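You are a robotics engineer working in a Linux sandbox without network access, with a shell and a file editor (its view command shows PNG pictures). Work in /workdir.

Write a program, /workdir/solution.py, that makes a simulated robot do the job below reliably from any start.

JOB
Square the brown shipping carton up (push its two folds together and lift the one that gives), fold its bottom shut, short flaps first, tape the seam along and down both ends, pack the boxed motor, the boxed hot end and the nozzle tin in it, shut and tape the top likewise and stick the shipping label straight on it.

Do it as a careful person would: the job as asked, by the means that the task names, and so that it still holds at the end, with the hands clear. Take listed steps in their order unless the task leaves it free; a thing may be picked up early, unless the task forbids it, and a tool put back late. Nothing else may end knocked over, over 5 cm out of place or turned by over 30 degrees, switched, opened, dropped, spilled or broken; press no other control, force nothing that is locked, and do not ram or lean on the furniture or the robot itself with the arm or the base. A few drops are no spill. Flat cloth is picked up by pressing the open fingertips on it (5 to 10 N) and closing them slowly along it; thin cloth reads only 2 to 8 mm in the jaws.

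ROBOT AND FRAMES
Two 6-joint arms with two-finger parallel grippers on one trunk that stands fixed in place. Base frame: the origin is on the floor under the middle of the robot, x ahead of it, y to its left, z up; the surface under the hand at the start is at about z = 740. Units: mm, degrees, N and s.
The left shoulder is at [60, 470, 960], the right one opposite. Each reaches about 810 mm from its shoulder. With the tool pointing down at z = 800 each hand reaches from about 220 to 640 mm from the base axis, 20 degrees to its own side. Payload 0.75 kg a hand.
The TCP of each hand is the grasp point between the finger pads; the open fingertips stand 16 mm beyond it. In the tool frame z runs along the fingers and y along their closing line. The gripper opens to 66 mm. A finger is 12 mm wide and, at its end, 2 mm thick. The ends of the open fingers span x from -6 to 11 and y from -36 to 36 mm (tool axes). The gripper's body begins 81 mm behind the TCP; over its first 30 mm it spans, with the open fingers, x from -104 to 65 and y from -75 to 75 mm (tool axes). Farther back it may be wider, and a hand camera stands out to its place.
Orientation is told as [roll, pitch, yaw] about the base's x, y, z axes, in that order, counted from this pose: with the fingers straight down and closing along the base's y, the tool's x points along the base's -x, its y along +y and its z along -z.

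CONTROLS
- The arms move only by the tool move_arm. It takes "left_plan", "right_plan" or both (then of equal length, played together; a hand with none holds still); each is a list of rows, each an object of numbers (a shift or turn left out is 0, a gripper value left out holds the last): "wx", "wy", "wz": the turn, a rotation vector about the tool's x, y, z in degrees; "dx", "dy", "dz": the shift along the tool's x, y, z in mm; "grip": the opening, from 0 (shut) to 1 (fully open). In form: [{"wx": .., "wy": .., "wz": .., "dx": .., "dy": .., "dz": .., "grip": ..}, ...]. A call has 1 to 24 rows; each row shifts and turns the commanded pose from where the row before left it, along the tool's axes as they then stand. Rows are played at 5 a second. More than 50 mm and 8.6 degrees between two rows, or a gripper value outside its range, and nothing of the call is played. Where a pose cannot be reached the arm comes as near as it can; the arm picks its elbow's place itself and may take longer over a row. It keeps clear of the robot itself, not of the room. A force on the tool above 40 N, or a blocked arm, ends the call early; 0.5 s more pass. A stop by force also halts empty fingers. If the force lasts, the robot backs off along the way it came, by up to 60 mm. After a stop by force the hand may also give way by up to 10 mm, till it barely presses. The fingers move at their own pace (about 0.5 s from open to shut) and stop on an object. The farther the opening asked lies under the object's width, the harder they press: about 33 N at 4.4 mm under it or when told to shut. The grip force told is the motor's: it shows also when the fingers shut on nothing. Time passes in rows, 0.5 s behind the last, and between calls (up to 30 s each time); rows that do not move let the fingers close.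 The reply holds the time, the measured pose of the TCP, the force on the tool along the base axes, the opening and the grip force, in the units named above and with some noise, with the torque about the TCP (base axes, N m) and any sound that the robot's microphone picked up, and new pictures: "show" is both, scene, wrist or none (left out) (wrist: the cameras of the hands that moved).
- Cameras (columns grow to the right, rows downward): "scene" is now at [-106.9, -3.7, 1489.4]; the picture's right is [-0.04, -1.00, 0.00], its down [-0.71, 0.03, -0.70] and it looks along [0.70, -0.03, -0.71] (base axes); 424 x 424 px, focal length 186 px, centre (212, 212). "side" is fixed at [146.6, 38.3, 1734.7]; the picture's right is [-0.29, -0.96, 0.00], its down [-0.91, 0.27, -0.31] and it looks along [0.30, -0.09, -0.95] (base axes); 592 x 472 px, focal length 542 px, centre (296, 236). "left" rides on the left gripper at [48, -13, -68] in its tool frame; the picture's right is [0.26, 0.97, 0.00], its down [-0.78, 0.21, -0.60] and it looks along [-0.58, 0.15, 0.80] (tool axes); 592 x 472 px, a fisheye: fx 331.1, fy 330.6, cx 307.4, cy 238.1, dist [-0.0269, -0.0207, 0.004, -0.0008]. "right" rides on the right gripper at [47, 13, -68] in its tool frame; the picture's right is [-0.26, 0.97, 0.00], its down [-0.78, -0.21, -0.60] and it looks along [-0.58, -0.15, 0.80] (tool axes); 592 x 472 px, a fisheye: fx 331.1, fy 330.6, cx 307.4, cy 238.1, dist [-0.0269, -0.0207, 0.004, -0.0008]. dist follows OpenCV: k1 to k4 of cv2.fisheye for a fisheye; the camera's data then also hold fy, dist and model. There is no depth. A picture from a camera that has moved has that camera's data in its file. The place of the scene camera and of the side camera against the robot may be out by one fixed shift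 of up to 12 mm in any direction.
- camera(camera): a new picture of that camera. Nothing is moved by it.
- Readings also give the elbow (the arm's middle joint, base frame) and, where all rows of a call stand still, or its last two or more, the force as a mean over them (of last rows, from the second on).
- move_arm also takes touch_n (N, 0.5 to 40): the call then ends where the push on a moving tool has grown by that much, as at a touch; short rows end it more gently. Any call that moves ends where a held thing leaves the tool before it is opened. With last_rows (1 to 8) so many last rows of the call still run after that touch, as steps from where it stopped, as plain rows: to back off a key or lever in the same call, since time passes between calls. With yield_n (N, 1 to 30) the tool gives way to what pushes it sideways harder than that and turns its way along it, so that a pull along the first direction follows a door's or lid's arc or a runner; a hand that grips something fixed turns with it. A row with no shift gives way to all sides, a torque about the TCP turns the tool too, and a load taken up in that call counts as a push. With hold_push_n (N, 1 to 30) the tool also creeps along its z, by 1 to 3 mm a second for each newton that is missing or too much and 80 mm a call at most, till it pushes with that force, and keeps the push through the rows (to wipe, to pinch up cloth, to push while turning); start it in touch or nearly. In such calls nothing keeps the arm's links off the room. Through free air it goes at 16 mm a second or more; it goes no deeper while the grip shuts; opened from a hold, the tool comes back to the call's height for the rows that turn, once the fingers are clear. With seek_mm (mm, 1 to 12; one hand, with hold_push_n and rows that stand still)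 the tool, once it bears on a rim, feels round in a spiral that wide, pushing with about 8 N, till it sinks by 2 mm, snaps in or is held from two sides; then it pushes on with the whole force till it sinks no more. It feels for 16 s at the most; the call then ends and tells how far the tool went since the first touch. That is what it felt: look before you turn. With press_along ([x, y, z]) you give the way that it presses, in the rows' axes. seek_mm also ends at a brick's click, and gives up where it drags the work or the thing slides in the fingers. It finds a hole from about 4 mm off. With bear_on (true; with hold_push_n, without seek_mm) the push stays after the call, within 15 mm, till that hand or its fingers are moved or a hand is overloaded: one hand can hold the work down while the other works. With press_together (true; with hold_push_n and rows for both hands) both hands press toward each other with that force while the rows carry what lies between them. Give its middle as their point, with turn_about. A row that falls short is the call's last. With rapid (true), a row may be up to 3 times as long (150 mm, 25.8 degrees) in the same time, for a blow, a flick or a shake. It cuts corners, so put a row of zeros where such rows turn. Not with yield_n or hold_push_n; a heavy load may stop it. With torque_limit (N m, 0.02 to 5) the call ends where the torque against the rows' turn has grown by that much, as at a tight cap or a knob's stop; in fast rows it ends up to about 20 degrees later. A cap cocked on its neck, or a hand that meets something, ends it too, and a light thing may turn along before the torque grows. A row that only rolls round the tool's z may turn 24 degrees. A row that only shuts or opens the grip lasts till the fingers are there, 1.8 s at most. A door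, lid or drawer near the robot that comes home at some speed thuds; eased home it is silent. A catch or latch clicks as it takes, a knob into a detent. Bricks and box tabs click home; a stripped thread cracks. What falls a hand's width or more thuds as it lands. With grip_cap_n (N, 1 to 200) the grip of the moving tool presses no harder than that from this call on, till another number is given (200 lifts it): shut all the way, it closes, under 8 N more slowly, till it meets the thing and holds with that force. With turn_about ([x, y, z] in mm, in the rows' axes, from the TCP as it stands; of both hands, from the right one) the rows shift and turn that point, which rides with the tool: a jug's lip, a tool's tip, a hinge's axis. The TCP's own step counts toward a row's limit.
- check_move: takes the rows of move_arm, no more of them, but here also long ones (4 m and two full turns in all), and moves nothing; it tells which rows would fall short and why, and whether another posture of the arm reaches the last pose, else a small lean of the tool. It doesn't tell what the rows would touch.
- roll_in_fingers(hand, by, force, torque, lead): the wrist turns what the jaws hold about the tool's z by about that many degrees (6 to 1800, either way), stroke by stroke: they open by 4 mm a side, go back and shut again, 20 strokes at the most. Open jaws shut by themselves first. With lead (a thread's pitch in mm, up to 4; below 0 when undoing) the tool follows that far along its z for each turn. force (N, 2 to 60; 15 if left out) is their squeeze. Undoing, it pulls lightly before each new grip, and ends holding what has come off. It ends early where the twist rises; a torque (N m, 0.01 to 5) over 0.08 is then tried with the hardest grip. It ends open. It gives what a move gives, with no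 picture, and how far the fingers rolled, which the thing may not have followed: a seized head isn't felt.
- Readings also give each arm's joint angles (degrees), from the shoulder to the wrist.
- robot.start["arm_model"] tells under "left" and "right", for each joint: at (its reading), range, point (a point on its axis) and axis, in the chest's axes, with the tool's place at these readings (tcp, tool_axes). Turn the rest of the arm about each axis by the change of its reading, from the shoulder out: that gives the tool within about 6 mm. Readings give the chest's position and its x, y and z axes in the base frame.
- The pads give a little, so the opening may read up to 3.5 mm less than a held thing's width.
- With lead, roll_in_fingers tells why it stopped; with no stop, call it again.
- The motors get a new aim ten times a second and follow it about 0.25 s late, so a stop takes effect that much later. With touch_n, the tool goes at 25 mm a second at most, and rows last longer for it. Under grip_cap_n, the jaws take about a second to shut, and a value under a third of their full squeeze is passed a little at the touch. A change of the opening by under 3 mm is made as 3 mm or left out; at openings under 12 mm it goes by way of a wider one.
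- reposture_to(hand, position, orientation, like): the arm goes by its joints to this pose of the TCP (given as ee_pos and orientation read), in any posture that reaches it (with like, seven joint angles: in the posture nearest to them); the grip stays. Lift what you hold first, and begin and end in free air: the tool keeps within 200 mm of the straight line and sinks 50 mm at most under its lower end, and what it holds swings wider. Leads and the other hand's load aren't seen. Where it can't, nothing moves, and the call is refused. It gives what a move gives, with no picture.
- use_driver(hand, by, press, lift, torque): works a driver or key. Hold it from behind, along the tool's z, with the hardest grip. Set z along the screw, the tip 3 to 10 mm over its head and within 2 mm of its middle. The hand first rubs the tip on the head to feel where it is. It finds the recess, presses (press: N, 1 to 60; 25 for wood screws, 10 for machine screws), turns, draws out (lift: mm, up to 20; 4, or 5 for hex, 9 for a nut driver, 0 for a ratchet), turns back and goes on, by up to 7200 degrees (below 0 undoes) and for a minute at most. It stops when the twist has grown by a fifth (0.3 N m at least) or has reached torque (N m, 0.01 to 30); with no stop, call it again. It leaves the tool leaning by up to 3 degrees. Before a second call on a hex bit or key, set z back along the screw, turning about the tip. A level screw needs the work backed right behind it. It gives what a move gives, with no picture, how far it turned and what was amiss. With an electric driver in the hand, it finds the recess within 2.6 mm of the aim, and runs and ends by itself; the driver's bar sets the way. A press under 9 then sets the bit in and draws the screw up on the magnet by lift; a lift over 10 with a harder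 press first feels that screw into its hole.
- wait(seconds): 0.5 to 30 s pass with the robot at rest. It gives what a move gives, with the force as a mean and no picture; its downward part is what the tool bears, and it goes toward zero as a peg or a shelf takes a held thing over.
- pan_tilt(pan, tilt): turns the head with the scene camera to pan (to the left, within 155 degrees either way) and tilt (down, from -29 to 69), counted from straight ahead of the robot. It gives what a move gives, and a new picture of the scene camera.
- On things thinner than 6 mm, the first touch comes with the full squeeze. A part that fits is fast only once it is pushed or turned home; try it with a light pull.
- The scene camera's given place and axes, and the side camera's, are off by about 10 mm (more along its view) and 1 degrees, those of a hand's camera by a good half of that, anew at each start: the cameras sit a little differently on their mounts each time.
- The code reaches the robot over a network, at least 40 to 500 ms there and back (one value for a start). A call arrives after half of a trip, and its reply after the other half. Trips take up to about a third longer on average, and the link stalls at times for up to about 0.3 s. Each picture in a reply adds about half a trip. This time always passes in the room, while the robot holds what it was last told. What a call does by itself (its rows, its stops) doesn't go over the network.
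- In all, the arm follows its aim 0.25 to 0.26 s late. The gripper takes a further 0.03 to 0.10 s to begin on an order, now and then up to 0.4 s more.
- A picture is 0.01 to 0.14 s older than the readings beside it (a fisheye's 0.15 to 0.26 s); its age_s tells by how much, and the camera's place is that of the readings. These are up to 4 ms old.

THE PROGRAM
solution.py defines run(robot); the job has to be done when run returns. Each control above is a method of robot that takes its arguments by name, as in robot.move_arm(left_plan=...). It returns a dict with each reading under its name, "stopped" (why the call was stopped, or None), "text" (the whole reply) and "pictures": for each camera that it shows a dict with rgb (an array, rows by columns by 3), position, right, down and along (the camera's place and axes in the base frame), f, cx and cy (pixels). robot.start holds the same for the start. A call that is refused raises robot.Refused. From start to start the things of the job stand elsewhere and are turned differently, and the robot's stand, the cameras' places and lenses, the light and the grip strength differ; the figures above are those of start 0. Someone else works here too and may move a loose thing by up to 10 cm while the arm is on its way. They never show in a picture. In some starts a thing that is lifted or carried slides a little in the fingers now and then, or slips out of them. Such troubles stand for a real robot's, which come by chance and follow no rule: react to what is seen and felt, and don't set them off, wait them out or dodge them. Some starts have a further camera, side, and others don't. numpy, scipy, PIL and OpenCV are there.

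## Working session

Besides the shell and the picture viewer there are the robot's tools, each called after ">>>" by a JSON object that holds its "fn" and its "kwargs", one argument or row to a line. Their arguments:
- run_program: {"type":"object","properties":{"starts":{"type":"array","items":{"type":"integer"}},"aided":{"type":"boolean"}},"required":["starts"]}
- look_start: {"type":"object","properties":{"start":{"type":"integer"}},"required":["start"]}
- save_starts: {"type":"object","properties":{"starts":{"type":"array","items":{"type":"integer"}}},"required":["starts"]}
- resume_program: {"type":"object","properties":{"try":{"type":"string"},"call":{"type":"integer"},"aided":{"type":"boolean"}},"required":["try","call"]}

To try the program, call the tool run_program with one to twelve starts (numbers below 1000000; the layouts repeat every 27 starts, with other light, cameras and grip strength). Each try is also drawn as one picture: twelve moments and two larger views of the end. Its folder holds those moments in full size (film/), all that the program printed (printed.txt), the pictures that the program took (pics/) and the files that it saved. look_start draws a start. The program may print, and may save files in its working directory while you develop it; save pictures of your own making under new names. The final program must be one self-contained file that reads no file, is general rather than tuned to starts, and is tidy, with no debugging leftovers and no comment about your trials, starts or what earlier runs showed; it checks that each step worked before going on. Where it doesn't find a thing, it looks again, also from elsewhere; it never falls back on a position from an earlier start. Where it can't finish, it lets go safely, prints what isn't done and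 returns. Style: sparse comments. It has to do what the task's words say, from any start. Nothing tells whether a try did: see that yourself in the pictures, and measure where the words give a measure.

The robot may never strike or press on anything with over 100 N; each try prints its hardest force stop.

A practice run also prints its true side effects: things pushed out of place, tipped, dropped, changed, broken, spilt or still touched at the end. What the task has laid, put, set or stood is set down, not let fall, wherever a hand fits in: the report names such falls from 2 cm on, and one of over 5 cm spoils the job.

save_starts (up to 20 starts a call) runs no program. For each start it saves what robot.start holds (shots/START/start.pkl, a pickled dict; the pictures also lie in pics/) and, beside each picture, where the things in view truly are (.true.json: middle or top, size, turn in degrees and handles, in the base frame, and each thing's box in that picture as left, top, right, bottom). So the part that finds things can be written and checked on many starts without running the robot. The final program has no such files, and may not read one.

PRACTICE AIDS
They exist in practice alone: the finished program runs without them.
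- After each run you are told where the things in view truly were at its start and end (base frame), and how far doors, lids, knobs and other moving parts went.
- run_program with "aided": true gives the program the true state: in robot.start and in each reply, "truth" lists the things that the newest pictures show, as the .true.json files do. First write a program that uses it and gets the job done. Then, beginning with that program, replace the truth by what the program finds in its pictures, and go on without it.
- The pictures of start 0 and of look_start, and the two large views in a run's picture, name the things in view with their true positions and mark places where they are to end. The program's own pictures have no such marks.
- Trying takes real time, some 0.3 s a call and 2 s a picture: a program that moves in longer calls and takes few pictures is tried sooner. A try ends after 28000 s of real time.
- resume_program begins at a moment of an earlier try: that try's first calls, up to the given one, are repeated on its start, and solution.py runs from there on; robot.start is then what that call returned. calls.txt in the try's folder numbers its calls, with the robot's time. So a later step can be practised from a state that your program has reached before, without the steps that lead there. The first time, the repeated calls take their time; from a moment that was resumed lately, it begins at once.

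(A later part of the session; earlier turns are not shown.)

>>> {"fn": "run_program", "kwargs": {
  "starts": [136,137,139,141,145,149,150,151,152,153,154,155],
  "aided": true
}}

```text
start 136: the program ran to its end; ended at 1340 s after 623 calls; force stops 0; side effects: none; picture: runs/110_start136/film.png
truly, at the start (base frame, mm): brown shipping carton middle [413.0, 71.0, 742.0], turned -96.0 degrees; boxed motor middle [514.0, 315.0, 775.0], turned -84.0 degrees; brown shipping carton inside top [369.0, 76.0, 818.0], turned -96.0 degrees; boxed hot end middle [422.0, 313.0, 769.0], turned -93.0 degrees; nozzle tin middle [332.0, 306.0, 766.0], turned -89.0 degrees; shipping label middle [439.0, -452.0, 829.0], turned -79.0 degrees; brown shipping carton back bottom flap middle [309.0, -69.0, 751.0], turned to 0.0 degrees (shut 90.0, open 0.0); brown shipping carton back wall middle [398.0, -78.0, 751.0], turned to 178.0 degrees (shut 90.0, open 0.0); brown shipping carton front bottom flap middle [325.0, 81.0, 742.0], turned to 0.0 degrees (shut 90.0, open 0.0); brown shipping carton back top flap middle [486.0, -87.0, 751.0], turned to 0.0 degrees (shut 90.0, open 0.0); brown shipping carton left bottom flap middle [332.0, 115.0, 748.0], turned to 0.0 degrees (shut 90.0, open 0.0); brown shipping carton left wall middle [417.0, 106.0, 748.0], turned to 2.0 degrees (shut 90.0, open 0.0); order board middle [424.0, 313.0, 747.0], turned -89.0 degrees; brown shipping carton front top flap middle [502.0, 62.0, 742.0], turned to 0.0 degrees (shut 90.0, open 0.0); brown shipping carton left top flap middle [501.0, 97.0, 748.0], turned to 0.0 degrees (shut 90.0, open 0.0); red tape gun middle [471.0, -294.0, 783.0], turned 13.0 degrees
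truly, at the end (base frame, mm): brown shipping carton middle [470.0, 20.0, 792.0], turned -88.0 degrees; boxed motor middle [350.0, 13.0, 766.0], turned -87.0 degrees; boxed hot end middle [431.0, 9.0, 762.0], turned -90.0 degrees; nozzle tin middle [388.0, 84.0, 759.0], turned -96.0 degrees; shipping label middle [397.0, -41.0, 845.0], turned -86.0 degrees; label feeder middle [465.0, -447.0, 791.0], turned -79.0 degrees; order board middle [424.0, 313.0, 747.0], turned -89.0 degrees; red tape gun middle [465.0, -281.0, 783.0], turned 13.0 degrees; packing tool board middle [489.0, -373.0, 747.0], turned -79.0 degrees; brown shipping carton left wall middle [390.0, 126.0, 792.0], turned to 87.4 degrees (shut 90.0, open 0.0); brown shipping carton left top flap middle [393.0, 88.0, 839.0], turned to 89.9 degrees (shut 90.0, open 0.0); brown shipping carton right wall middle [397.0, -97.0, 792.0], turned to 87.4 degrees (shut 90.0, open 0.0); brown shipping carton right top flap middle [394.0, -59.0, 839.0], turned to 89.9 degrees (shut 90.0, open 0.0); grey work t-shirt middle [522.0, 632.0, 784.0], its own corners (two of the hem, then the upper outer ends) [[428.0, 624.0, 743.0], [532.0, 651.0, 742.0], [441.0, 504.0, 752.0], [453.0, 692.0, 741.0]], the middle of its top edge [632.0, 600.0, 745.0], 12% lying open
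truly, parts that move: brown shipping carton back bottom flap turns from 90 (shut) to 0 (open) degrees: 0 at the start, -24.8 to 90.4 on the way, 90 at the end; brown shipping carton back wall turns from 90 (shut) to 0 (open) degrees: 178 at the start, 45 to 178 on the way, 92.6 at the end; brown shipping carton front bottom flap turns from 90 (shut) to 0 (open) degrees: 0 at the start, -3.1 to 90.3 on the way, 90 at the end; brown shipping carton back top flap turns from 90 (shut) to 0 (open) degrees: 0 at the start, -59.4 to 90.4 on the way, 90.2 at the end; brown shipping carton left bottom flap turns from 90 (shut) to 0 (open) degrees: 0 at the start, -0.5 to 155.6 on the way, 89.7 at the end; brown shipping carton left wall turns from 90 (shut) to 0 (open) degrees: 2 at the start, 2 to 135 on the way, 87.4 at the end; brown shipping carton front top flap turns from 90 (shut) to 0 (open) degrees: 0 at the start, -62.3 to 90.4 on the way, 90.2 at the end; brown shipping carton left top flap turns from 90 (shut) to 0 (open) degrees: 0 at the start, -1.3 to 152 on the way, 89.9 at the end
The carton is packed, taped and labelled.
cpu 229

start 137: the program ran to its end; ended at 1311 s after 609 calls; force stops 0; side effects: none; picture: runs/110_start137/film.png
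truly, at the start (base frame, mm): brown shipping carton middle [457.0, 70.0, 742.0], turned -94.0 degrees; boxed motor middle [539.0, 323.0, 775.0], turned -107.0 degrees; brown shipping carton inside top [412.0, 74.0, 818.0], turned -94.0 degrees; boxed hot end middle [454.0, 357.0, 769.0], turned -116.0 degrees; nozzle tin middle [369.0, 387.0, 766.0], turned -112.0 degrees; shipping label middle [385.0, -443.0, 829.0], turned -91.0 degrees; brown shipping carton back bottom flap middle [356.0, -72.0, 751.0], turned to 0.0 degrees (shut 90.0, open 0.0); brown shipping carton front bottom flap middle [368.0, 77.0, 742.0], turned to 0.0 degrees (shut 90.0, open 0.0); brown shipping carton back wall middle [445.0, -79.0, 751.0], turned to 178.0 degrees (shut 90.0, open 0.0); brown shipping carton left bottom flap middle [375.0, 112.0, 748.0], turned to 0.0 degrees (shut 90.0, open 0.0); brown shipping carton left wall middle [459.0, 105.0, 748.0], turned to 2.0 degrees (shut 90.0, open 0.0); order board middle [455.0, 356.0, 747.0], turned -112.0 degrees; brown shipping carton back top flap middle [534.0, -86.0, 751.0], turned to 0.0 degrees (shut 90.0, open 0.0); brown shipping carton front top flap middle [545.0, 63.0, 742.0], turned to 0.0 degrees (shut 90.0, open 0.0); brown shipping carton left top flap middle [544.0, 99.0, 748.0], turned to 0.0 degrees (shut 90.0, open 0.0); red tape gun middle [450.0, -295.0, 783.0], turned 1.0 degrees
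truly, at the end (base frame, mm): brown shipping carton middle [452.0, 17.0, 792.0], turned -85.0 degrees; boxed motor middle [335.0, 7.0, 766.0], turned -85.0 degrees; boxed hot end middle [417.0, 5.0, 762.0], turned -85.0 degrees; nozzle tin middle [372.0, 75.0, 759.0], turned -117.0 degrees; shipping label middle [376.0, -56.0, 845.0], turned -70.0 degrees; label feeder middle [411.0, -443.0, 791.0], turned -91.0 degrees; packing tool board middle [451.0, -376.0, 747.0], turned -91.0 degrees; red tape gun middle [448.0, -278.0, 783.0], turned 2.0 degrees; order board middle [455.0, 356.0, 747.0], turned -112.0 degrees; brown shipping carton left wall middle [367.0, 119.0, 792.0], turned to 87.5 degrees (shut 90.0, open 0.0); brown shipping carton left top flap middle [372.0, 81.0, 839.0], turned to 89.9 degrees (shut 90.0, open 0.0); brown shipping carton right wall middle [385.0, -104.0, 792.0], turned to 87.5 degrees (shut 90.0, open 0.0); brown shipping carton right top flap middle [380.0, -66.0, 839.0], turned to 89.9 degrees (shut 90.0, open 0.0); grey work t-shirt middle [522.0, 633.0, 784.0], its own corners (two of the hem, then the upper outer ends) [[428.0, 625.0, 743.0], [532.0, 651.0, 742.0], [441.0, 504.0, 752.0], [453.0, 692.0, 741.0]], the middle of its top edge [632.0, 601.0, 745.0], 12% lying open
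truly, parts that move: brown shipping carton back bottom flap turns from 90 (shut) to 0 (open) degrees: 0 at the start, -22.4 to 90.3 on the way, 90 at the end; brown shipping carton front bottom flap turns from 90 (shut) to 0 (open) degrees: 0 at the start, -1.7 to 90.3 on the way, 90 at the end; brown shipping carton back wall turns from 90 (shut) to 0 (open) degrees: 178 at the start, 45 to 178 on the way, 92.5 at the end; brown shipping carton left bottom flap turns from 90 (shut) to 0 (open) degrees: 0 at the start, -1.5 to 156.4 on the way, 89.7 at the end; brown shipping carton left wall turns from 90 (shut) to 0 (open) degrees: 2 at the start, 2 to 135 on the way, 87.5 at the end; brown shipping carton back top flap turns from 90 (shut) to 0 (open) degrees: 0 at the start, -57.7 to 90.3 on the way, 90.2 at the end; brown shipping carton front top flap turns from 90 (shut) to 0 (open) degrees: 0 at the start, -60.1 to 90.4 on the way, 90.2 at the end; brown shipping carton left top flap turns from 90 (shut) to 0 (open) degrees: 0 at the start, -1.5 to 152.1 on the way, 89.9 at the end
Not done: stick the label on (the label is not straight).
cpu 227

start 139: the program ran to its end; ended at 1260 s after 601 calls; force stops 0; side effects: none; picture: runs/110_start139/film.png
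truly, at the start (base frame, mm): brown shipping carton middle [429.0, 107.0, 742.0], turned -66.0 degrees; boxed motor middle [574.0, 352.0, 775.0], turned -88.0 degrees; brown shipping carton inside top [388.0, 89.0, 818.0], turned -66.0 degrees; boxed hot end middle [482.0, 356.0, 769.0], turned -97.0 degrees; nozzle tin middle [392.0, 356.0, 766.0], turned -93.0 degrees; shipping label middle [417.0, -443.0, 829.0], turned -90.0 degrees; brown shipping carton back bottom flap middle [408.0, -66.0, 751.0], turned to 0.0 degrees (shut 90.0, open 0.0); brown shipping carton front bottom flap middle [348.0, 71.0, 742.0], turned to 0.0 degrees (shut 90.0, open 0.0); brown shipping carton back wall middle [489.0, -31.0, 751.0], turned to 178.0 degrees (shut 90.0, open 0.0); brown shipping carton left bottom flap middle [337.0, 105.0, 748.0], turned to 0.0 degrees (shut 90.0, open 0.0); brown shipping carton left wall middle [415.0, 139.0, 748.0], turned to 2.0 degrees (shut 90.0, open 0.0); order board middle [484.0, 356.0, 747.0], turned -93.0 degrees; brown shipping carton back top flap middle [571.0, 5.0, 751.0], turned to 0.0 degrees (shut 90.0, open 0.0); brown shipping carton left top flap middle [493.0, 173.0, 748.0], turned to 0.0 degrees (shut 90.0, open 0.0); red tape gun middle [479.0, -293.0, 783.0], turned 2.0 degrees; brown shipping carton front top flap middle [511.0, 142.0, 742.0], turned to 0.0 degrees (shut 90.0, open 0.0)
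truly, at the end (base frame, mm): brown shipping carton middle [466.0, 24.0, 792.0], turned -87.0 degrees; boxed motor middle [346.0, 15.0, 766.0], turned -85.0 degrees; brown shipping carton inside top [389.0, 20.0, 748.0], turned -87.0 degrees; boxed hot end middle [427.0, 13.0, 762.0], turned -88.0 degrees; nozzle tin middle [383.0, 80.0, 759.0], turned -92.0 degrees; shipping label middle [388.0, -44.0, 845.0], turned -82.0 degrees; label feeder middle [443.0, -442.0, 791.0], turned -90.0 degrees; packing tool board middle [482.0, -374.0, 747.0], turned -90.0 degrees; red tape gun middle [477.0, -279.0, 783.0], turned 2.0 degrees; order board middle [484.0, 356.0, 747.0], turned -93.0 degrees; brown shipping carton left wall middle [384.0, 129.0, 792.0], turned to 87.5 degrees (shut 90.0, open 0.0); brown shipping carton left top flap middle [387.0, 90.0, 839.0], turned to 90.0 degrees (shut 90.0, open 0.0); brown shipping carton right wall middle [394.0, -95.0, 792.0], turned to 87.5 degrees (shut 90.0, open 0.0); brown shipping carton right top flap middle [391.0, -57.0, 839.0], turned to 90.0 degrees (shut 90.0, open 0.0); grey work t-shirt middle [522.0, 632.0, 784.0], its own corners (two of the hem, then the upper outer ends) [[428.0, 624.0, 743.0], [532.0, 651.0, 742.0], [441.0, 504.0, 752.0], [453.0, 692.0, 741.0]], the middle of its top edge [632.0, 600.0, 745.0], 12% lying open
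truly, parts that move: brown shipping carton back bottom flap turns from 90 (shut) to 0 (open) degrees: 0 at the start, -21.9 to 90.4 on the way, 90 at the end; brown shipping carton front bottom flap turns from 90 (shut) to 0 (open) degrees: 0 at the start, -2.8 to 90.3 on the way, 90 at the end; brown shipping carton back wall turns from 90 (shut) to 0 (open) degrees: 178 at the start, 45 to 178 on the way, 92.5 at the end; brown shipping carton left bottom flap turns from 90 (shut) to 0 (open) degrees: 0 at the start, -0.7 to 154.9 on the way, 89.7 at the end; brown shipping carton left wall turns from 90 (shut) to 0 (open) degrees: 2 at the start, 2 to 135 on the way, 87.5 at the end; brown shipping carton back top flap turns from 90 (shut) to 0 (open) degrees: 0 at the start, -59.3 to 90.4 on the way, 90.3 at the end; brown shipping carton left top flap turns from 90 (shut) to 0 (open) degrees: 0 at the start, -0.4 to 151.8 on the way, 90 at the end; brown shipping carton front top flap turns from 90 (shut) to 0 (open) degrees: 0 at the start, -59.1 to 90.4 on the way, 90.3 at the end
Not done: stick the label on (the label is not straight).
cpu 226

start 141: the program ran to its end; ended at 1532 s after 627 calls; force stops 0; side effects: none; picture: runs/110_start141/film.png
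truly, at the start (base frame, mm): brown shipping carton middle [413.0, 93.0, 742.0], turned -85.0 degrees; boxed motor middle [518.0, 357.0, 775.0], turned -86.0 degrees; brown shipping carton inside top [369.0, 89.0, 818.0], turned -85.0 degrees; boxed hot end middle [426.0, 358.0, 769.0], turned -95.0 degrees; nozzle tin middle [336.0, 356.0, 766.0], turned -91.0 degrees; shipping label middle [391.0, -400.0, 829.0], turned -92.0 degrees; brown shipping carton back bottom flap middle [337.0, -64.0, 751.0], turned to 0.0 degrees (shut 90.0, open 0.0); brown shipping carton back wall middle [426.0, -56.0, 751.0], turned to 178.0 degrees (shut 90.0, open 0.0); brown shipping carton front bottom flap middle [325.0, 86.0, 742.0], turned to 0.0 degrees (shut 90.0, open 0.0); brown shipping carton left bottom flap middle [326.0, 121.0, 748.0], turned to 0.0 degrees (shut 90.0, open 0.0); brown shipping carton back top flap middle [514.0, -49.0, 751.0], turned to 0.0 degrees (shut 90.0, open 0.0); brown shipping carton left wall middle [410.0, 128.0, 748.0], turned to 2.0 degrees (shut 90.0, open 0.0); brown shipping carton front top flap middle [502.0, 101.0, 742.0], turned to 0.0 degrees (shut 90.0, open 0.0); brown shipping carton left top flap middle [495.0, 135.0, 748.0], turned to 0.0 degrees (shut 90.0, open 0.0); red tape gun middle [459.0, -253.0, 783.0], turned 0.0 degrees; order board middle [428.0, 358.0, 747.0], turned -91.0 degrees
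truly, at the end (base frame, mm): brown shipping carton middle [473.0, 16.0, 792.0], turned -88.0 degrees; boxed motor middle [356.0, 9.0, 766.0], turned -89.0 degrees; boxed hot end middle [435.0, 3.0, 762.0], turned -89.0 degrees; nozzle tin middle [395.0, 79.0, 759.0], turned -100.0 degrees; shipping label middle [398.0, -49.0, 845.0], turned -84.0 degrees; label feeder middle [417.0, -401.0, 791.0], turned -92.0 degrees; order board middle [428.0, 358.0, 747.0], turned -91.0 degrees; packing tool board middle [458.0, -334.0, 747.0], turned -92.0 degrees; red tape gun middle [466.0, -245.0, 783.0], turned -1.0 degrees; brown shipping carton left wall middle [393.0, 123.0, 792.0], turned to 87.4 degrees (shut 90.0, open 0.0); brown shipping carton left top flap middle [395.0, 85.0, 839.0], turned to 90.0 degrees (shut 90.0, open 0.0); brown shipping carton right wall middle [399.0, -101.0, 792.0], turned to 87.4 degrees (shut 90.0, open 0.0); grey work t-shirt middle [522.0, 633.0, 784.0], its own corners (two of the hem, then the upper outer ends) [[428.0, 625.0, 743.0], [532.0, 651.0, 742.0], [441.0, 504.0, 752.0], [453.0, 692.0, 741.0]], the middle of its top edge [632.0, 601.0, 745.0], 12% lying open; brown shipping carton right top flap middle [396.0, -63.0, 839.0], turned to 90.0 degrees (shut 90.0, open 0.0)
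truly, parts that move: brown shipping carton back bottom flap turns from 90 (shut) to 0 (open) degrees: 0 at the start, -22.7 to 90.3 on the way, 90 at the end; brown shipping carton back wall turns from 90 (shut) to 0 (open) degrees: 178 at the start, 45 to 178 on the way, 92.6 at the end; brown shipping carton front bottom flap turns from 90 (shut) to 0 (open) degrees: 0 at the start, -3.2 to 90.3 on the way, 90 at the end; brown shipping carton left bottom flap turns from 90 (shut) to 0 (open) degrees: 0 at the start, -0.1 to 156.1 on the way, 89.7 at the end; brown shipping carton back top flap turns from 90 (shut) to 0 (open) degrees: 0 at the start, -61.2 to 90.4 on the way, 90.2 at the end; brown shipping carton left wall turns from 90 (shut) to 0 (open) degrees: 2 at the start, 2 to 135 on the way, 87.4 at the end; brown shipping carton front top flap turns from 90 (shut) to 0 (open) degrees: 0 at the start, -57.2 to 90.4 on the way, 90.3 at the end; brown shipping carton left top flap turns from 90 (shut) to 0 (open) degrees: 0 at the start, -1.2 to 151.9 on the way, 90 at the end
The carton is packed, taped and labelled.
cpu 242

start 145: the program ran to its end; ended at 1319 s after 616 calls; force stops 0; side effects: none; picture: runs/110_start145/film.png
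truly, at the start (base frame, mm): boxed motor middle [515.0, 351.0, 775.0], turned -80.0 degrees; brown shipping carton inside top [387.0, 80.0, 818.0], turned -75.0 degrees; boxed hot end middle [424.0, 343.0, 769.0], turned -89.0 degrees; nozzle tin middle [334.0, 331.0, 766.0], turned -85.0 degrees; shipping label middle [419.0, -400.0, 829.0], turned -96.0 degrees; brown shipping carton back bottom flap middle [384.0, -76.0, 751.0], turned to 0.0 degrees (shut 90.0, open 0.0); brown shipping carton back wall middle [469.0, -53.0, 751.0], turned to 178.0 degrees (shut 90.0, open 0.0); brown shipping carton front bottom flap middle [344.0, 68.0, 742.0], turned to 0.0 degrees (shut 90.0, open 0.0); brown shipping carton left bottom flap middle [339.0, 103.0, 748.0], turned to 0.0 degrees (shut 90.0, open 0.0); brown shipping carton left wall middle [420.0, 126.0, 748.0], turned to 2.0 degrees (shut 90.0, open 0.0); brown shipping carton back top flap middle [555.0, -29.0, 751.0], turned to 0.0 degrees (shut 90.0, open 0.0); order board middle [426.0, 343.0, 747.0], turned -85.0 degrees; red tape gun middle [497.0, -259.0, 783.0], turned -4.0 degrees; brown shipping carton front top flap middle [515.0, 115.0, 742.0], turned to 0.0 degrees (shut 90.0, open 0.0); brown shipping carton left top flap middle [502.0, 148.0, 748.0], turned to 0.0 degrees (shut 90.0, open 0.0); packing tool board middle [491.0, -339.0, 747.0], turned -96.0 degrees
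truly, at the end (base frame, mm): brown shipping carton middle [470.0, 16.0, 792.0], turned -89.0 degrees; boxed motor middle [354.0, 9.0, 766.0], turned -87.0 degrees; boxed hot end middle [434.0, 4.0, 762.0], turned -88.0 degrees; nozzle tin middle [392.0, 79.0, 759.0], turned -93.0 degrees; shipping label middle [395.0, -48.0, 845.0], turned -86.0 degrees; label feeder middle [445.0, -403.0, 791.0], turned -96.0 degrees; order board middle [426.0, 343.0, 747.0], turned -85.0 degrees; packing tool board middle [491.0, -339.0, 747.0], turned -96.0 degrees; red tape gun middle [503.0, -246.0, 783.0], turned -5.0 degrees; brown shipping carton left wall middle [391.0, 123.0, 792.0], turned to 87.5 degrees (shut 90.0, open 0.0); brown shipping carton left top flap middle [393.0, 85.0, 839.0], turned to 90.0 degrees (shut 90.0, open 0.0); brown shipping carton right wall middle [396.0, -101.0, 792.0], turned to 87.5 degrees (shut 90.0, open 0.0); grey work t-shirt middle [522.0, 633.0, 784.0], its own corners (two of the hem, then the upper outer ends) [[428.0, 625.0, 743.0], [532.0, 651.0, 742.0], [441.0, 504.0, 752.0], [453.0, 692.0, 741.0]], the middle of its top edge [632.0, 601.0, 745.0], 12% lying open; brown shipping carton right top flap middle [394.0, -63.0, 839.0], turned to 90.0 degrees (shut 90.0, open 0.0)
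truly, parts that move: brown shipping carton back bottom flap turns from 90 (shut) to 0 (open) degrees: 0 at the start, -23.9 to 90.4 on the way, 90 at the end; brown shipping carton back wall turns from 90 (shut) to 0 (open) degrees: 178 at the start, 45 to 178 on the way, 92.5 at the end; brown shipping carton front bottom flap turns from 90 (shut) to 0 (open) degrees: 0 at the start, -2.4 to 90.3 on the way, 90 at the end; brown shipping carton left bottom flap turns from 90 (shut) to 0 (open) degrees: 0 at the start, -0.6 to 154.7 on the way, 89.7 at the end; brown shipping carton left wall turns from 90 (shut) to 0 (open) degrees: 2 at the start, 2 to 135 on the way, 87.5 at the end; brown shipping carton back top flap turns from 90 (shut) to 0 (open) degrees: 0 at the start, -64.2 to 90.4 on the way, 90.2 at the end; brown shipping carton front top flap turns from 90 (shut) to 0 (open) degrees: 0 at the start, -61.1 to 90.4 on the way, 90.3 at the end; brown shipping carton left top flap turns from 90 (shut) to 0 (open) degrees: 0 at the start, -0.7 to 152.2 on the way, 90 at the end
The carton is packed, taped and labelled.
cpu 225

start 149: the program ran to its end; ended at 1327 s after 631 calls; force stops 0; side effects: ct label is still touched; picture: runs/110_start149/film.png
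truly, at the start (base frame, mm): boxed motor middle [517.0, 320.0, 775.0], turned -85.0 degrees; brown shipping carton inside top [410.0, 114.0, 818.0], turned -109.0 degrees; boxed hot end middle [425.0, 319.0, 769.0], turned -94.0 degrees; nozzle tin middle [335.0, 315.0, 766.0], turned -90.0 degrees; shipping label middle [440.0, -424.0, 829.0], turned -82.0 degrees; brown shipping carton back bottom flap middle [319.0, -13.0, 751.0], turned to 0.0 degrees (shut 90.0, open 0.0); brown shipping carton back wall middle [403.0, -42.0, 751.0], turned to 178.0 degrees (shut 90.0, open 0.0); brown shipping carton left bottom flap middle [384.0, 160.0, 748.0], turned to 0.0 degrees (shut 90.0, open 0.0); order board middle [427.0, 319.0, 747.0], turned -90.0 degrees; brown shipping carton front bottom flap middle [369.0, 128.0, 742.0], turned to 0.0 degrees (shut 90.0, open 0.0); brown shipping carton left wall middle [464.0, 132.0, 748.0], turned to 2.0 degrees (shut 90.0, open 0.0); brown shipping carton back top flap middle [486.0, -72.0, 751.0], turned to 0.0 degrees (shut 90.0, open 0.0); brown shipping carton left top flap middle [544.0, 104.0, 748.0], turned to 0.0 degrees (shut 90.0, open 0.0); red tape gun middle [481.0, -268.0, 783.0], turned 10.0 degrees; brown shipping carton front top flap middle [536.0, 69.0, 742.0], turned to 0.0 degrees (shut 90.0, open 0.0)
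truly, at the end (base frame, mm): brown shipping carton middle [467.0, 20.0, 792.0], turned -87.0 degrees; boxed motor middle [349.0, 9.0, 766.0], turned -85.0 degrees; boxed hot end middle [429.0, 8.0, 762.0], turned -86.0 degrees; nozzle tin middle [385.0, 81.0, 759.0], turned -97.0 degrees; shipping label middle [391.0, -45.0, 856.0], turned -79.0 degrees; brown shipping carton right top flap middle [393.0, -61.0, 839.0], turned to 90.0 degrees (shut 90.0, open 0.0); brown shipping carton front top flap middle [429.0, 18.0, 843.0], turned to 90.3 degrees (shut 90.0, open 0.0); brown shipping carton back top flap middle [352.0, 8.0, 843.0], turned to 90.2 degrees (shut 90.0, open 0.0); brown shipping carton right wall middle [396.0, -99.0, 792.0], turned to 87.5 degrees (shut 90.0, open 0.0); brown shipping carton back wall middle [314.0, 6.0, 792.0], turned to 92.5 degrees (shut 90.0, open 0.0); brown shipping carton right bottom flap middle [393.0, -61.0, 745.0], turned to 89.7 degrees (shut 90.0, open 0.0); brown shipping carton left top flap middle [388.0, 87.0, 839.0], turned to 90.0 degrees (shut 90.0, open 0.0); brown shipping carton front bottom flap middle [429.0, 18.0, 742.0], turned to 90.0 degrees (shut 90.0, open 0.0); brown shipping carton back bottom flap middle [352.0, 8.0, 742.0], turned to 90.0 degrees (shut 90.0, open 0.0); brown shipping carton left bottom flap middle [388.0, 87.0, 745.0], turned to 89.7 degrees (shut 90.0, open 0.0); brown shipping carton left wall middle [385.0, 125.0, 792.0], turned to 87.4 degrees (shut 90.0, open 0.0)
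truly, parts that move: brown shipping carton back bottom flap turns from 90 (shut) to 0 (open) degrees: 0 at the start, -23.4 to 90.3 on the way, 90 at the end; brown shipping carton back wall turns from 90 (shut) to 0 (open) degrees: 178 at the start, 45 to 178 on the way, 92.5 at the end; brown shipping carton left bottom flap turns from 90 (shut) to 0 (open) degrees: 0 at the start, -0.6 to 155.3 on the way, 89.7 at the end; brown shipping carton front bottom flap turns from 90 (shut) to 0 (open) degrees: 0 at the start, -2.9 to 90.3 on the way, 90 at the end; brown shipping carton left wall turns from 90 (shut) to 0 (open) degrees: 2 at the start, 2 to 135 on the way, 87.4 at the end; brown shipping carton back top flap turns from 90 (shut) to 0 (open) degrees: 0 at the start, -57.6 to 90.4 on the way, 90.2 at the end; brown shipping carton left top flap turns from 90 (shut) to 0 (open) degrees: 0 at the start, -1.3 to 152.2 on the way, 90 at the end; brown shipping carton front top flap turns from 90 (shut) to 0 (open) degrees: 0 at the start, -59.8 to 90.4 on the way, 90.3 at the end
FAIL TypeError('play() takes 2 positional arguments but 4 were given') ['move:416', 'go:392', 'play:1502', 'play:374']
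cpu 230

start 150: the program ran to its end; ended at 1265 s after 589 calls; force stops 0; side effects: none; picture: runs/110_start150/film.png
truly, at the start (base frame, mm): brown shipping carton middle [437.0, 82.0, 742.0], turned -81.0 degrees; boxed motor middle [560.0, 342.0, 775.0], turned -87.0 degrees; brown shipping carton inside top [393.0, 75.0, 818.0], turned -81.0 degrees; boxed hot end middle [468.0, 346.0, 769.0], turned -96.0 degrees; nozzle tin middle [378.0, 345.0, 766.0], turned -92.0 degrees; shipping label middle [407.0, -402.0, 829.0], turned -92.0 degrees; brown shipping carton back bottom flap middle [373.0, -80.0, 751.0], turned to 0.0 degrees (shut 90.0, open 0.0); brown shipping carton back wall middle [461.0, -66.0, 751.0], turned to 178.0 degrees (shut 90.0, open 0.0); brown shipping carton front bottom flap middle [349.0, 68.0, 742.0], turned to 0.0 degrees (shut 90.0, open 0.0); brown shipping carton left bottom flap middle [347.0, 103.0, 748.0], turned to 0.0 degrees (shut 90.0, open 0.0); order board middle [470.0, 346.0, 747.0], turned -92.0 degrees; red tape gun middle [473.0, -255.0, 783.0], turned 0.0 degrees; brown shipping carton back top flap middle [548.0, -52.0, 751.0], turned to 0.0 degrees (shut 90.0, open 0.0); brown shipping carton left wall middle [431.0, 117.0, 748.0], turned to 2.0 degrees (shut 90.0, open 0.0); brown shipping carton front top flap middle [525.0, 96.0, 742.0], turned to 0.0 degrees (shut 90.0, open 0.0); brown shipping carton left top flap middle [515.0, 130.0, 748.0], turned to 0.0 degrees (shut 90.0, open 0.0)
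truly, at the end (base frame, mm): brown shipping carton middle [461.0, 14.0, 792.0], turned -83.0 degrees; boxed motor middle [340.0, -5.0, 766.0], turned -82.0 degrees; brown shipping carton inside top [384.0, 4.0, 748.0], turned -83.0 degrees; boxed hot end middle [425.0, -1.0, 762.0], turned -83.0 degrees; nozzle tin middle [378.0, 66.0, 759.0], turned -93.0 degrees; shipping label middle [389.0, -58.0, 845.0], turned -78.0 degrees; label feeder middle [433.0, -403.0, 791.0], turned -92.0 degrees; order board middle [470.0, 346.0, 747.0], turned -92.0 degrees; packing tool board middle [474.0, -336.0, 747.0], turned -92.0 degrees; red tape gun middle [472.0, -237.0, 783.0], turned 1.0 degrees; brown shipping carton left wall middle [370.0, 112.0, 792.0], turned to 87.4 degrees (shut 90.0, open 0.0); brown shipping carton left top flap middle [377.0, 74.0, 839.0], turned to 90.0 degrees (shut 90.0, open 0.0); brown shipping carton right wall middle [399.0, -110.0, 792.0], turned to 87.4 degrees (shut 90.0, open 0.0); brown shipping carton right top flap middle [393.0, -72.0, 839.0], turned to 90.0 degrees (shut 90.0, open 0.0); grey work t-shirt middle [522.0, 632.0, 784.0], its own corners (two of the hem, then the upper outer ends) [[428.0, 624.0, 743.0], [532.0, 651.0, 742.0], [441.0, 504.0, 752.0], [453.0, 692.0, 741.0]], the middle of its top edge [632.0, 600.0, 745.0], 12% lying open
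truly, parts that move: brown shipping carton back bottom flap turns from 90 (shut) to 0 (open) degrees: 0 at the start, -9.6 to 90.3 on the way, 90 at the end; brown shipping carton back wall turns from 90 (shut) to 0 (open) degrees: 178 at the start, 45 to 178 on the way, 92.6 at the end; brown shipping carton front bottom flap turns from 90 (shut) to 0 (open) degrees: 0 at the start, -2.6 to 90.3 on the way, 90 at the end; brown shipping carton left bottom flap turns from 90 (shut) to 0 (open) degrees: 0 at the start, -1.5 to 155 on the way, 89.7 at the end; brown shipping carton back top flap turns from 90 (shut) to 0 (open) degrees: 0 at the start, -57.4 to 90.3 on the way, 90.2 at the end; brown shipping carton left wall turns from 90 (shut) to 0 (open) degrees: 2 at the start, 2 to 135 on the way, 87.4 at the end; brown shipping carton front top flap turns from 90 (shut) to 0 (open) degrees: 0 at the start, -61.1 to 90.3 on the way, 90.3 at the end; brown shipping carton left top flap turns from 90 (shut) to 0 (open) degrees: 0 at the start, -1.3 to 151.9 on the way, 90 at the end
The carton is packed, taped and labelled.
cpu 228

start 151: the program ran to its end; ended at 1594 s after 700 calls; force stops 0; side effects: none; picture: runs/110_start151/film.png
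truly, at the start (base frame, mm): boxed motor middle [564.0, 334.0, 775.0], turned -77.0 degrees; brown shipping carton inside top [427.0, 93.0, 818.0], turned -92.0 degrees; boxed hot end middle [473.0, 321.0, 769.0], turned -86.0 degrees; nozzle tin middle [384.0, 305.0, 766.0], turned -82.0 degrees; shipping label middle [435.0, -420.0, 829.0], turned -88.0 degrees; brown shipping carton left bottom flap middle [387.0, 130.0, 748.0], turned to 0.0 degrees (shut 90.0, open 0.0); brown shipping carton back bottom flap middle [378.0, -55.0, 751.0], turned to 0.0 degrees (shut 90.0, open 0.0); order board middle [475.0, 322.0, 747.0], turned -82.0 degrees; brown shipping carton front bottom flap middle [382.0, 95.0, 742.0], turned to 0.0 degrees (shut 90.0, open 0.0); brown shipping carton left wall middle [472.0, 127.0, 748.0], turned to 2.0 degrees (shut 90.0, open 0.0); brown shipping carton back wall middle [466.0, -58.0, 751.0], turned to 178.0 degrees (shut 90.0, open 0.0); brown shipping carton left top flap middle [557.0, 124.0, 748.0], turned to 0.0 degrees (shut 90.0, open 0.0); brown shipping carton front top flap middle [560.0, 89.0, 742.0], turned to 0.0 degrees (shut 90.0, open 0.0); brown shipping carton back top flap middle [555.0, -61.0, 751.0], turned to 0.0 degrees (shut 90.0, open 0.0); red tape gun middle [492.0, -269.0, 783.0], turned 4.0 degrees
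truly, at the end (base frame, mm): brown shipping carton middle [470.0, 23.0, 792.0], turned -87.0 degrees; boxed motor middle [354.0, 14.0, 766.0], turned -87.0 degrees; brown shipping carton inside top [393.0, 19.0, 748.0], turned -87.0 degrees; boxed hot end middle [435.0, 10.0, 762.0], turned -85.0 degrees; shipping label middle [389.0, -50.0, 845.0], turned -72.0 degrees; label feeder middle [461.0, -419.0, 791.0], turned -88.0 degrees; order board middle [475.0, 322.0, 747.0], turned -82.0 degrees; packing tool board middle [497.0, -350.0, 747.0], turned -88.0 degrees; red tape gun middle [496.0, -255.0, 783.0], turned 2.0 degrees; brown shipping carton left wall middle [387.0, 127.0, 792.0], turned to 87.4 degrees (shut 90.0, open 0.0); brown shipping carton left top flap middle [391.0, 89.0, 839.0], turned to 90.0 degrees (shut 90.0, open 0.0); grey work t-shirt middle [522.0, 632.0, 784.0], its own corners (two of the hem, then the upper outer ends) [[428.0, 624.0, 743.0], [532.0, 651.0, 742.0], [441.0, 504.0, 752.0], [453.0, 692.0, 741.0]], the middle of its top edge [632.0, 600.0, 745.0], 12% lying open; brown shipping carton right wall middle [399.0, -96.0, 792.0], turned to 87.4 degrees (shut 90.0, open 0.0); brown shipping carton right top flap middle [396.0, -58.0, 839.0], turned to 90.0 degrees (shut 90.0, open 0.0)
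truly, parts that move: brown shipping carton left bottom flap turns from 90 (shut) to 0 (open) degrees: 0 at the start, -0.9 to 155.4 on the way, 89.7 at the end; brown shipping carton back bottom flap turns from 90 (shut) to 0 (open) degrees: 0 at the start, -23.1 to 90.3 on the way, 90 at the end; brown shipping carton front bottom flap turns from 90 (shut) to 0 (open) degrees: 0 at the start, -2.5 to 90.3 on the way, 90 at the end; brown shipping carton left wall turns from 90 (shut) to 0 (open) degrees: 2 at the start, 2 to 135 on the way, 87.4 at the end; brown shipping carton back wall turns from 90 (shut) to 0 (open) degrees: 178 at the start, 45 to 178 on the way, 92.6 at the end; brown shipping carton left top flap turns from 90 (shut) to 0 (open) degrees: 0 at the start, -1.3 to 151.9 on the way, 90 at the end; brown shipping carton front top flap turns from 90 (shut) to 0 (open) degrees: 0 at the start, -61.3 to 90.4 on the way, 90.3 at the end; brown shipping carton back top flap turns from 90 (shut) to 0 (open) degrees: 0 at the start, -58.2 to 90.4 on the way, 90.2 at the end
Not done: stick the label on (the label is not straight).
cpu 245

start 152: the program ran to its end; ended at 1279 s after 609 calls; force stops 0; side effects: none; picture: runs/110_start152/film.png
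truly, at the start (base frame, mm): brown shipping carton middle [461.0, 92.0, 742.0], turned -97.0 degrees; boxed motor middle [562.0, 348.0, 775.0], turned -91.0 degrees; brown shipping carton inside top [416.0, 97.0, 818.0], turned -97.0 degrees; boxed hot end middle [470.0, 358.0, 769.0], turned -100.0 degrees; nozzle tin middle [380.0, 364.0, 766.0], turned -96.0 degrees; shipping label middle [403.0, -397.0, 829.0], turned -103.0 degrees; brown shipping carton back bottom flap middle [355.0, -47.0, 751.0], turned to 0.0 degrees (shut 90.0, open 0.0); brown shipping carton back wall middle [444.0, -57.0, 751.0], turned to 178.0 degrees (shut 90.0, open 0.0); brown shipping carton front bottom flap middle [372.0, 102.0, 742.0], turned to 0.0 degrees (shut 90.0, open 0.0); brown shipping carton back top flap middle [532.0, -67.0, 751.0], turned to 0.0 degrees (shut 90.0, open 0.0); order board middle [472.0, 358.0, 747.0], turned -96.0 degrees; brown shipping carton left bottom flap middle [380.0, 137.0, 748.0], turned to 0.0 degrees (shut 90.0, open 0.0); brown shipping carton left wall middle [465.0, 127.0, 748.0], turned to 2.0 degrees (shut 90.0, open 0.0); brown shipping carton front top flap middle [549.0, 82.0, 742.0], turned to 0.0 degrees (shut 90.0, open 0.0); red tape gun middle [497.0, -266.0, 783.0], turned -11.0 degrees; brown shipping carton left top flap middle [549.0, 117.0, 748.0], turned to 0.0 degrees (shut 90.0, open 0.0)
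truly, at the end (base frame, mm): brown shipping carton middle [470.0, 22.0, 792.0], turned -87.0 degrees; boxed motor middle [352.0, 15.0, 766.0], turned -87.0 degrees; brown shipping carton inside top [394.0, 18.0, 748.0], turned -87.0 degrees; boxed hot end middle [434.0, 10.0, 762.0], turned -87.0 degrees; nozzle tin middle [391.0, 85.0, 759.0], turned -103.0 degrees; shipping label middle [396.0, -46.0, 845.0], turned -84.0 degrees; label feeder middle [428.0, -403.0, 791.0], turned -103.0 degrees; order board middle [472.0, 358.0, 747.0], turned -96.0 degrees; packing tool board middle [482.0, -345.0, 747.0], turned -103.0 degrees; red tape gun middle [501.0, -250.0, 783.0], turned -11.0 degrees; brown shipping carton left wall middle [388.0, 127.0, 792.0], turned to 87.5 degrees (shut 90.0, open 0.0); brown shipping carton left top flap middle [392.0, 89.0, 839.0], turned to 90.0 degrees (shut 90.0, open 0.0); brown shipping carton right wall middle [399.0, -97.0, 792.0], turned to 87.5 degrees (shut 90.0, open 0.0); grey work t-shirt middle [522.0, 632.0, 784.0], its own corners (two of the hem, then the upper outer ends) [[428.0, 624.0, 743.0], [532.0, 651.0, 742.0], [441.0, 504.0, 752.0], [453.0, 692.0, 741.0]], the middle of its top edge [632.0, 600.0, 745.0], 12% lying open; brown shipping carton right top flap middle [396.0, -59.0, 839.0], turned to 90.0 degrees (shut 90.0, open 0.0)
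truly, parts that move: brown shipping carton back bottom flap turns from 90 (shut) to 0 (open) degrees: 0 at the start, -23.6 to 90.3 on the way, 90 at the end; brown shipping carton back wall turns from 90 (shut) to 0 (open) degrees: 178 at the start, 45 to 178 on the way, 92.5 at the end; brown shipping carton front bottom flap turns from 90 (shut) to 0 (open) degrees: 0 at the start, -2.6 to 90.3 on the way, 90 at the end; brown shipping carton back top flap turns from 90 (shut) to 0 (open) degrees: 0 at the start, -61 to 90.4 on the way, 90.3 at the end; brown shipping carton left bottom flap turns from 90 (shut) to 0 (open) degrees: 0 at the start, -0.3 to 155.3 on the way, 89.7 at the end; brown shipping carton left wall turns from 90 (shut) to 0 (open) degrees: 2 at the start, 2 to 135 on the way, 87.5 at the end; brown shipping carton front top flap turns from 90 (shut) to 0 (open) degrees: 0 at the start, -51.5 to 90.4 on the way, 90.3 at the end; brown shipping carton left top flap turns from 90 (shut) to 0 (open) degrees: 0 at the start, -1.2 to 152 on the way, 90 at the end
The carton is packed, taped and labelled.
cpu 225

start 153: the program ran to its end; ended at 715 s after 296 calls; force stops 0; side effects: none; picture: runs/110_start153/film.png
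truly, at the start (base frame, mm): brown shipping carton middle [396.0, 52.0, 742.0], turned -72.0 degrees; boxed motor middle [566.0, 328.0, 775.0], turned -83.0 degrees; brown shipping carton inside top [354.0, 38.0, 818.0], turned -72.0 degrees; boxed hot end middle [474.0, 325.0, 769.0], turned -92.0 degrees; nozzle tin middle [384.0, 318.0, 766.0], turned -88.0 degrees; shipping label middle [403.0, -439.0, 829.0], turned -92.0 degrees; brown shipping carton back bottom flap middle [358.0, -118.0, 751.0], turned to 0.0 degrees (shut 90.0, open 0.0); brown shipping carton back wall middle [443.0, -91.0, 751.0], turned to 178.0 degrees (shut 90.0, open 0.0); brown shipping carton front bottom flap middle [312.0, 25.0, 742.0], turned to 0.0 degrees (shut 90.0, open 0.0); brown shipping carton left bottom flap middle [305.0, 59.0, 748.0], turned to 0.0 degrees (shut 90.0, open 0.0); brown shipping carton left wall middle [386.0, 85.0, 748.0], turned to 2.0 degrees (shut 90.0, open 0.0); brown shipping carton back top flap middle [527.0, -63.0, 751.0], turned to 0.0 degrees (shut 90.0, open 0.0); brown shipping carton front top flap middle [481.0, 79.0, 742.0], turned to 0.0 degrees (shut 90.0, open 0.0); brown shipping carton left top flap middle [466.0, 112.0, 748.0], turned to 0.0 degrees (shut 90.0, open 0.0); red tape gun middle [470.0, -292.0, 783.0], turned 0.0 degrees; order board middle [476.0, 325.0, 747.0], turned -88.0 degrees
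truly, at the end (base frame, mm): brown shipping carton middle [336.0, -97.0, 866.0], turned -38.0 degrees; boxed motor middle [566.0, 328.0, 775.0], turned -83.0 degrees; brown shipping carton inside top [383.0, -36.0, 911.0], turned -38.0 degrees; boxed hot end middle [474.0, 325.0, 769.0], turned -92.0 degrees; nozzle tin middle [384.0, 318.0, 766.0], turned -88.0 degrees; shipping label middle [403.0, -439.0, 829.0], turned -92.0 degrees; label feeder middle [429.0, -439.0, 791.0], turned -92.0 degrees; red tape gun middle [486.0, -326.0, 819.0], turned 97.0 degrees; brown shipping carton front bottom flap middle [354.0, -75.0, 943.0], turned to 47.3 degrees (shut 90.0, open 0.0); packing tool board middle [470.0, -373.0, 747.0], turned -92.0 degrees; order board middle [476.0, 325.0, 747.0], turned -88.0 degrees; brown shipping carton right bottom flap middle [445.0, -82.0, 914.0], turned to 88.7 degrees (shut 90.0, open 0.0); brown shipping carton right wall middle [474.0, -106.0, 866.0], turned to 87.4 degrees (shut 90.0, open 0.0); brown shipping carton front top flap middle [336.0, -97.0, 778.0], turned to -0.4 degrees (shut 90.0, open 0.0); brown shipping carton left wall middle [297.0, 30.0, 866.0], turned to 87.4 degrees (shut 90.0, open 0.0); grey work t-shirt middle [522.0, 632.0, 784.0], its own corners (two of the hem, then the upper outer ends) [[428.0, 624.0, 743.0], [532.0, 651.0, 742.0], [441.0, 504.0, 752.0], [453.0, 692.0, 741.0]], the middle of its top edge [632.0, 600.0, 745.0], 12% lying open
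truly, parts that move: brown shipping carton back bottom flap turns from 90 (shut) to 0 (open) degrees: 0 at the start, -24.2 to 90.3 on the way, 48.5 at the end; brown shipping carton back wall turns from 90 (shut) to 0 (open) degrees: 178 at the start, 45 to 178 on the way, 92.6 at the end; brown shipping carton front bottom flap turns from 90 (shut) to 0 (open) degrees: 0 at the start, -3.5 to 90.3 on the way, 47.3 at the end; brown shipping carton left bottom flap turns from 90 (shut) to 0 (open) degrees: 0 at the start, -0.8 to 155.2 on the way, 88.7 at the end; brown shipping carton left wall turns from 90 (shut) to 0 (open) degrees: 2 at the start, 2 to 135 on the way, 87.4 at the end; brown shipping carton back top flap turns from 90 (shut) to 0 (open) degrees: 0 at the start, -0.1 to 3.6 on the way, 0.7 at the end; brown shipping carton front top flap turns from 90 (shut) to 0 (open) degrees: 0 at the start, -2.2 to 2.8 on the way, -0.4 at the end; brown shipping carton left top flap turns from 90 (shut) to 0 (open) degrees: 0 at the start, -1.1 to 0 on the way, -1.1 at the end
Not done: tape the bottom, turn the carton over, pack the goods, fold the top shut, tape the top, stick the label on (the tape gun
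cpu 154

start 154: the program ran to its end; ended at 1256 s after 606 calls; force stops 0; side effects: none; picture: runs/110_start154/film.png
truly, at the start (base frame, mm): brown shipping carton middle [471.0, 65.0, 742.0], turned -86.0 degrees; boxed motor middle [539.0, 332.0, 775.0], turned -86.0 degrees; brown shipping carton inside top [427.0, 62.0, 818.0], turned -86.0 degrees; boxed hot end middle [447.0, 334.0, 769.0], turned -95.0 degrees; nozzle tin middle [357.0, 332.0, 766.0], turned -91.0 degrees; shipping label middle [403.0, -419.0, 829.0], turned -94.0 degrees; brown shipping carton left bottom flap middle [384.0, 95.0, 748.0], turned to 0.0 degrees (shut 90.0, open 0.0); order board middle [449.0, 334.0, 747.0], turned -91.0 degrees; brown shipping carton left wall middle [469.0, 100.0, 748.0], turned to 2.0 degrees (shut 90.0, open 0.0); brown shipping carton front bottom flap middle [383.0, 60.0, 742.0], turned to 0.0 degrees (shut 90.0, open 0.0); brown shipping carton back bottom flap middle [393.0, -90.0, 751.0], turned to 0.0 degrees (shut 90.0, open 0.0); brown shipping carton left top flap middle [554.0, 106.0, 748.0], turned to 0.0 degrees (shut 90.0, open 0.0); brown shipping carton front top flap middle [560.0, 71.0, 742.0], turned to 0.0 degrees (shut 90.0, open 0.0); brown shipping carton back wall middle [481.0, -84.0, 751.0], turned to 178.0 degrees (shut 90.0, open 0.0); red tape gun middle [475.0, -274.0, 783.0], turned -2.0 degrees; brown shipping carton back top flap middle [570.0, -78.0, 751.0], turned to 0.0 degrees (shut 90.0, open 0.0)
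truly, at the end (base frame, mm): brown shipping carton middle [462.0, 24.0, 792.0], turned -87.0 degrees; boxed motor middle [340.0, 14.0, 766.0], turned -87.0 degrees; boxed hot end middle [424.0, 13.0, 762.0], turned -87.0 degrees; nozzle tin middle [380.0, 81.0, 759.0], turned -98.0 degrees; shipping label middle [383.0, -49.0, 845.0], turned -76.0 degrees; label feeder middle [429.0, -420.0, 791.0], turned -94.0 degrees; order board middle [449.0, 334.0, 747.0], turned -91.0 degrees; packing tool board middle [472.0, -355.0, 747.0], turned -94.0 degrees; red tape gun middle [475.0, -262.0, 783.0], turned -3.0 degrees; brown shipping carton left wall middle [379.0, 129.0, 792.0], turned to 87.4 degrees (shut 90.0, open 0.0); brown shipping carton left top flap middle [383.0, 91.0, 839.0], turned to 90.0 degrees (shut 90.0, open 0.0); brown shipping carton right wall middle [391.0, -95.0, 792.0], turned to 87.4 degrees (shut 90.0, open 0.0); brown shipping carton right top flap middle [388.0, -57.0, 839.0], turned to 90.0 degrees (shut 90.0, open 0.0); grey work t-shirt middle [522.0, 632.0, 784.0], its own corners (two of the hem, then the upper outer ends) [[428.0, 624.0, 743.0], [532.0, 651.0, 742.0], [441.0, 504.0, 752.0], [453.0, 692.0, 741.0]], the middle of its top edge [632.0, 600.0, 745.0], 12% lying open; brown shipping carton left bottom flap middle [383.0, 91.0, 745.0], turned to 89.7 degrees (shut 90.0, open 0.0); brown shipping carton back top flap middle [347.0, 12.0, 843.0], turned to 90.2 degrees (shut 90.0, open 0.0)
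truly, parts that move: brown shipping carton left bottom flap turns from 90 (shut) to 0 (open) degrees: 0 at the start, -0.4 to 155.9 on the way, 89.7 at the end; brown shipping carton left wall turns from 90 (shut) to 0 (open) degrees: 2 at the start, 2 to 135 on the way, 87.4 at the end; brown shipping carton front bottom flap turns from 90 (shut) to 0 (open) degrees: 0 at the start, -2.3 to 90.3 on the way, 90 at the end; brown shipping carton back bottom flap turns from 90 (shut) to 0 (open) degrees: 0 at the start, -25.9 to 90.4 on the way, 90 at the end; brown shipping carton left top flap turns from 90 (shut) to 0 (open) degrees: 0 at the start, -0.6 to 152.2 on the way, 90 at the end; brown shipping carton front top flap turns from 90 (shut) to 0 (open) degrees: 0 at the start, -58 to 90.4 on the way, 90.3 at the end; brown shipping carton back wall turns from 90 (shut) to 0 (open) degrees: 178 at the start, 45 to 178 on the way, 92.6 at the end; brown shipping carton back top flap turns from 90 (shut) to 0 (open) degrees: 0 at the start, -57.7 to 90.3 on the way, 90.2 at the end
Not done: stick the label on (the label is not straight).
cpu 223

start 155: the program ran to its end; ended at 1555 s after 591 calls; force stops 0; side effects: none; picture: runs/110_start155/film.png
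truly, at the start (base frame, mm): brown shipping carton middle [457.0, 66.0, 742.0], turned -86.0 degrees; boxed motor middle [561.0, 385.0, 775.0], turned -64.0 degrees; brown shipping carton inside top [412.0, 63.0, 818.0], turned -86.0 degrees; boxed hot end middle [475.0, 353.0, 769.0], turned -73.0 degrees; nozzle tin middle [392.0, 317.0, 766.0], turned -69.0 degrees; shipping label middle [399.0, -441.0, 829.0], turned -98.0 degrees; brown shipping carton back bottom flap middle [379.0, -90.0, 751.0], turned to 0.0 degrees (shut 90.0, open 0.0); brown shipping carton left bottom flap middle [370.0, 95.0, 748.0], turned to 0.0 degrees (shut 90.0, open 0.0); brown shipping carton back wall middle [468.0, -83.0, 751.0], turned to 178.0 degrees (shut 90.0, open 0.0); brown shipping carton left wall middle [454.0, 101.0, 748.0], turned to 2.0 degrees (shut 90.0, open 0.0); brown shipping carton front bottom flap middle [368.0, 60.0, 742.0], turned to 0.0 degrees (shut 90.0, open 0.0); order board middle [477.0, 353.0, 747.0], turned -69.0 degrees; brown shipping carton left top flap middle [539.0, 107.0, 748.0], turned to 0.0 degrees (shut 90.0, open 0.0); brown shipping carton back top flap middle [556.0, -77.0, 751.0], turned to 0.0 degrees (shut 90.0, open 0.0); brown shipping carton front top flap middle [545.0, 73.0, 742.0], turned to 0.0 degrees (shut 90.0, open 0.0); red tape gun middle [481.0, -302.0, 783.0], turned -6.0 degrees
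truly, at the end (base frame, mm): brown shipping carton middle [455.0, 22.0, 792.0], turned -84.0 degrees; boxed motor middle [338.0, 7.0, 766.0], turned -85.0 degrees; brown shipping carton inside top [379.0, 14.0, 748.0], turned -84.0 degrees; boxed hot end middle [419.0, 7.0, 762.0], turned -86.0 degrees; nozzle tin middle [370.0, 77.0, 759.0], turned -72.0 degrees; shipping label middle [386.0, -47.0, 845.0], turned -81.0 degrees; label feeder middle [425.0, -444.0, 791.0], turned -98.0 degrees; packing tool board middle [473.0, -382.0, 747.0], turned -98.0 degrees; red tape gun middle [482.0, -285.0, 783.0], turned -6.0 degrees; order board middle [477.0, 353.0, 747.0], turned -69.0 degrees; brown shipping carton left wall middle [367.0, 122.0, 792.0], turned to 87.4 degrees (shut 90.0, open 0.0); brown shipping carton left top flap middle [373.0, 84.0, 839.0], turned to 90.0 degrees (shut 90.0, open 0.0); brown shipping carton right wall middle [391.0, -100.0, 792.0], turned to 87.4 degrees (shut 90.0, open 0.0); brown shipping carton right top flap middle [386.0, -62.0, 839.0], turned to 90.0 degrees (shut 90.0, open 0.0); grey work t-shirt middle [522.0, 633.0, 784.0], its own corners (two of the hem, then the upper outer ends) [[428.0, 625.0, 743.0], [532.0, 651.0, 742.0], [441.0, 504.0, 752.0], [453.0, 692.0, 741.0]], the middle of its top edge [632.0, 601.0, 745.0], 12% lying open
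truly, parts that move: brown shipping carton back bottom flap turns from 90 (shut) to 0 (open) degrees: 0 at the start, -24.2 to 90.3 on the way, 90 at the end; brown shipping carton left bottom flap turns from 90 (shut) to 0 (open) degrees: 0 at the start, -0.4 to 155.9 on the way, 89.7 at the end; brown shipping carton back wall turns from 90 (shut) to 0 (open) degrees: 178 at the start, 45 to 178 on the way, 92.6 at the end; brown shipping carton left wall turns from 90 (shut) to 0 (open) degrees: 2 at the start, 2 to 135 on the way, 87.4 at the end; brown shipping carton front bottom flap turns from 90 (shut) to 0 (open) degrees: 0 at the start, -3.3 to 90.3 on the way, 90 at the end; brown shipping carton left top flap turns from 90 (shut) to 0 (open) degrees: 0 at the start, -1.4 to 151.6 on the way, 90 at the end; brown shipping carton back top flap turns from 90 (shut) to 0 (open) degrees: 0 at the start, -59.6 to 90.4 on the way, 90.2 at the end; brown shipping carton front top flap turns from 90 (shut) to 0 (open) degrees: 0 at the start, -53 to 90.4 on the way, 90.3 at the end
The carton is packed, taped and labelled.
cpu 228
```

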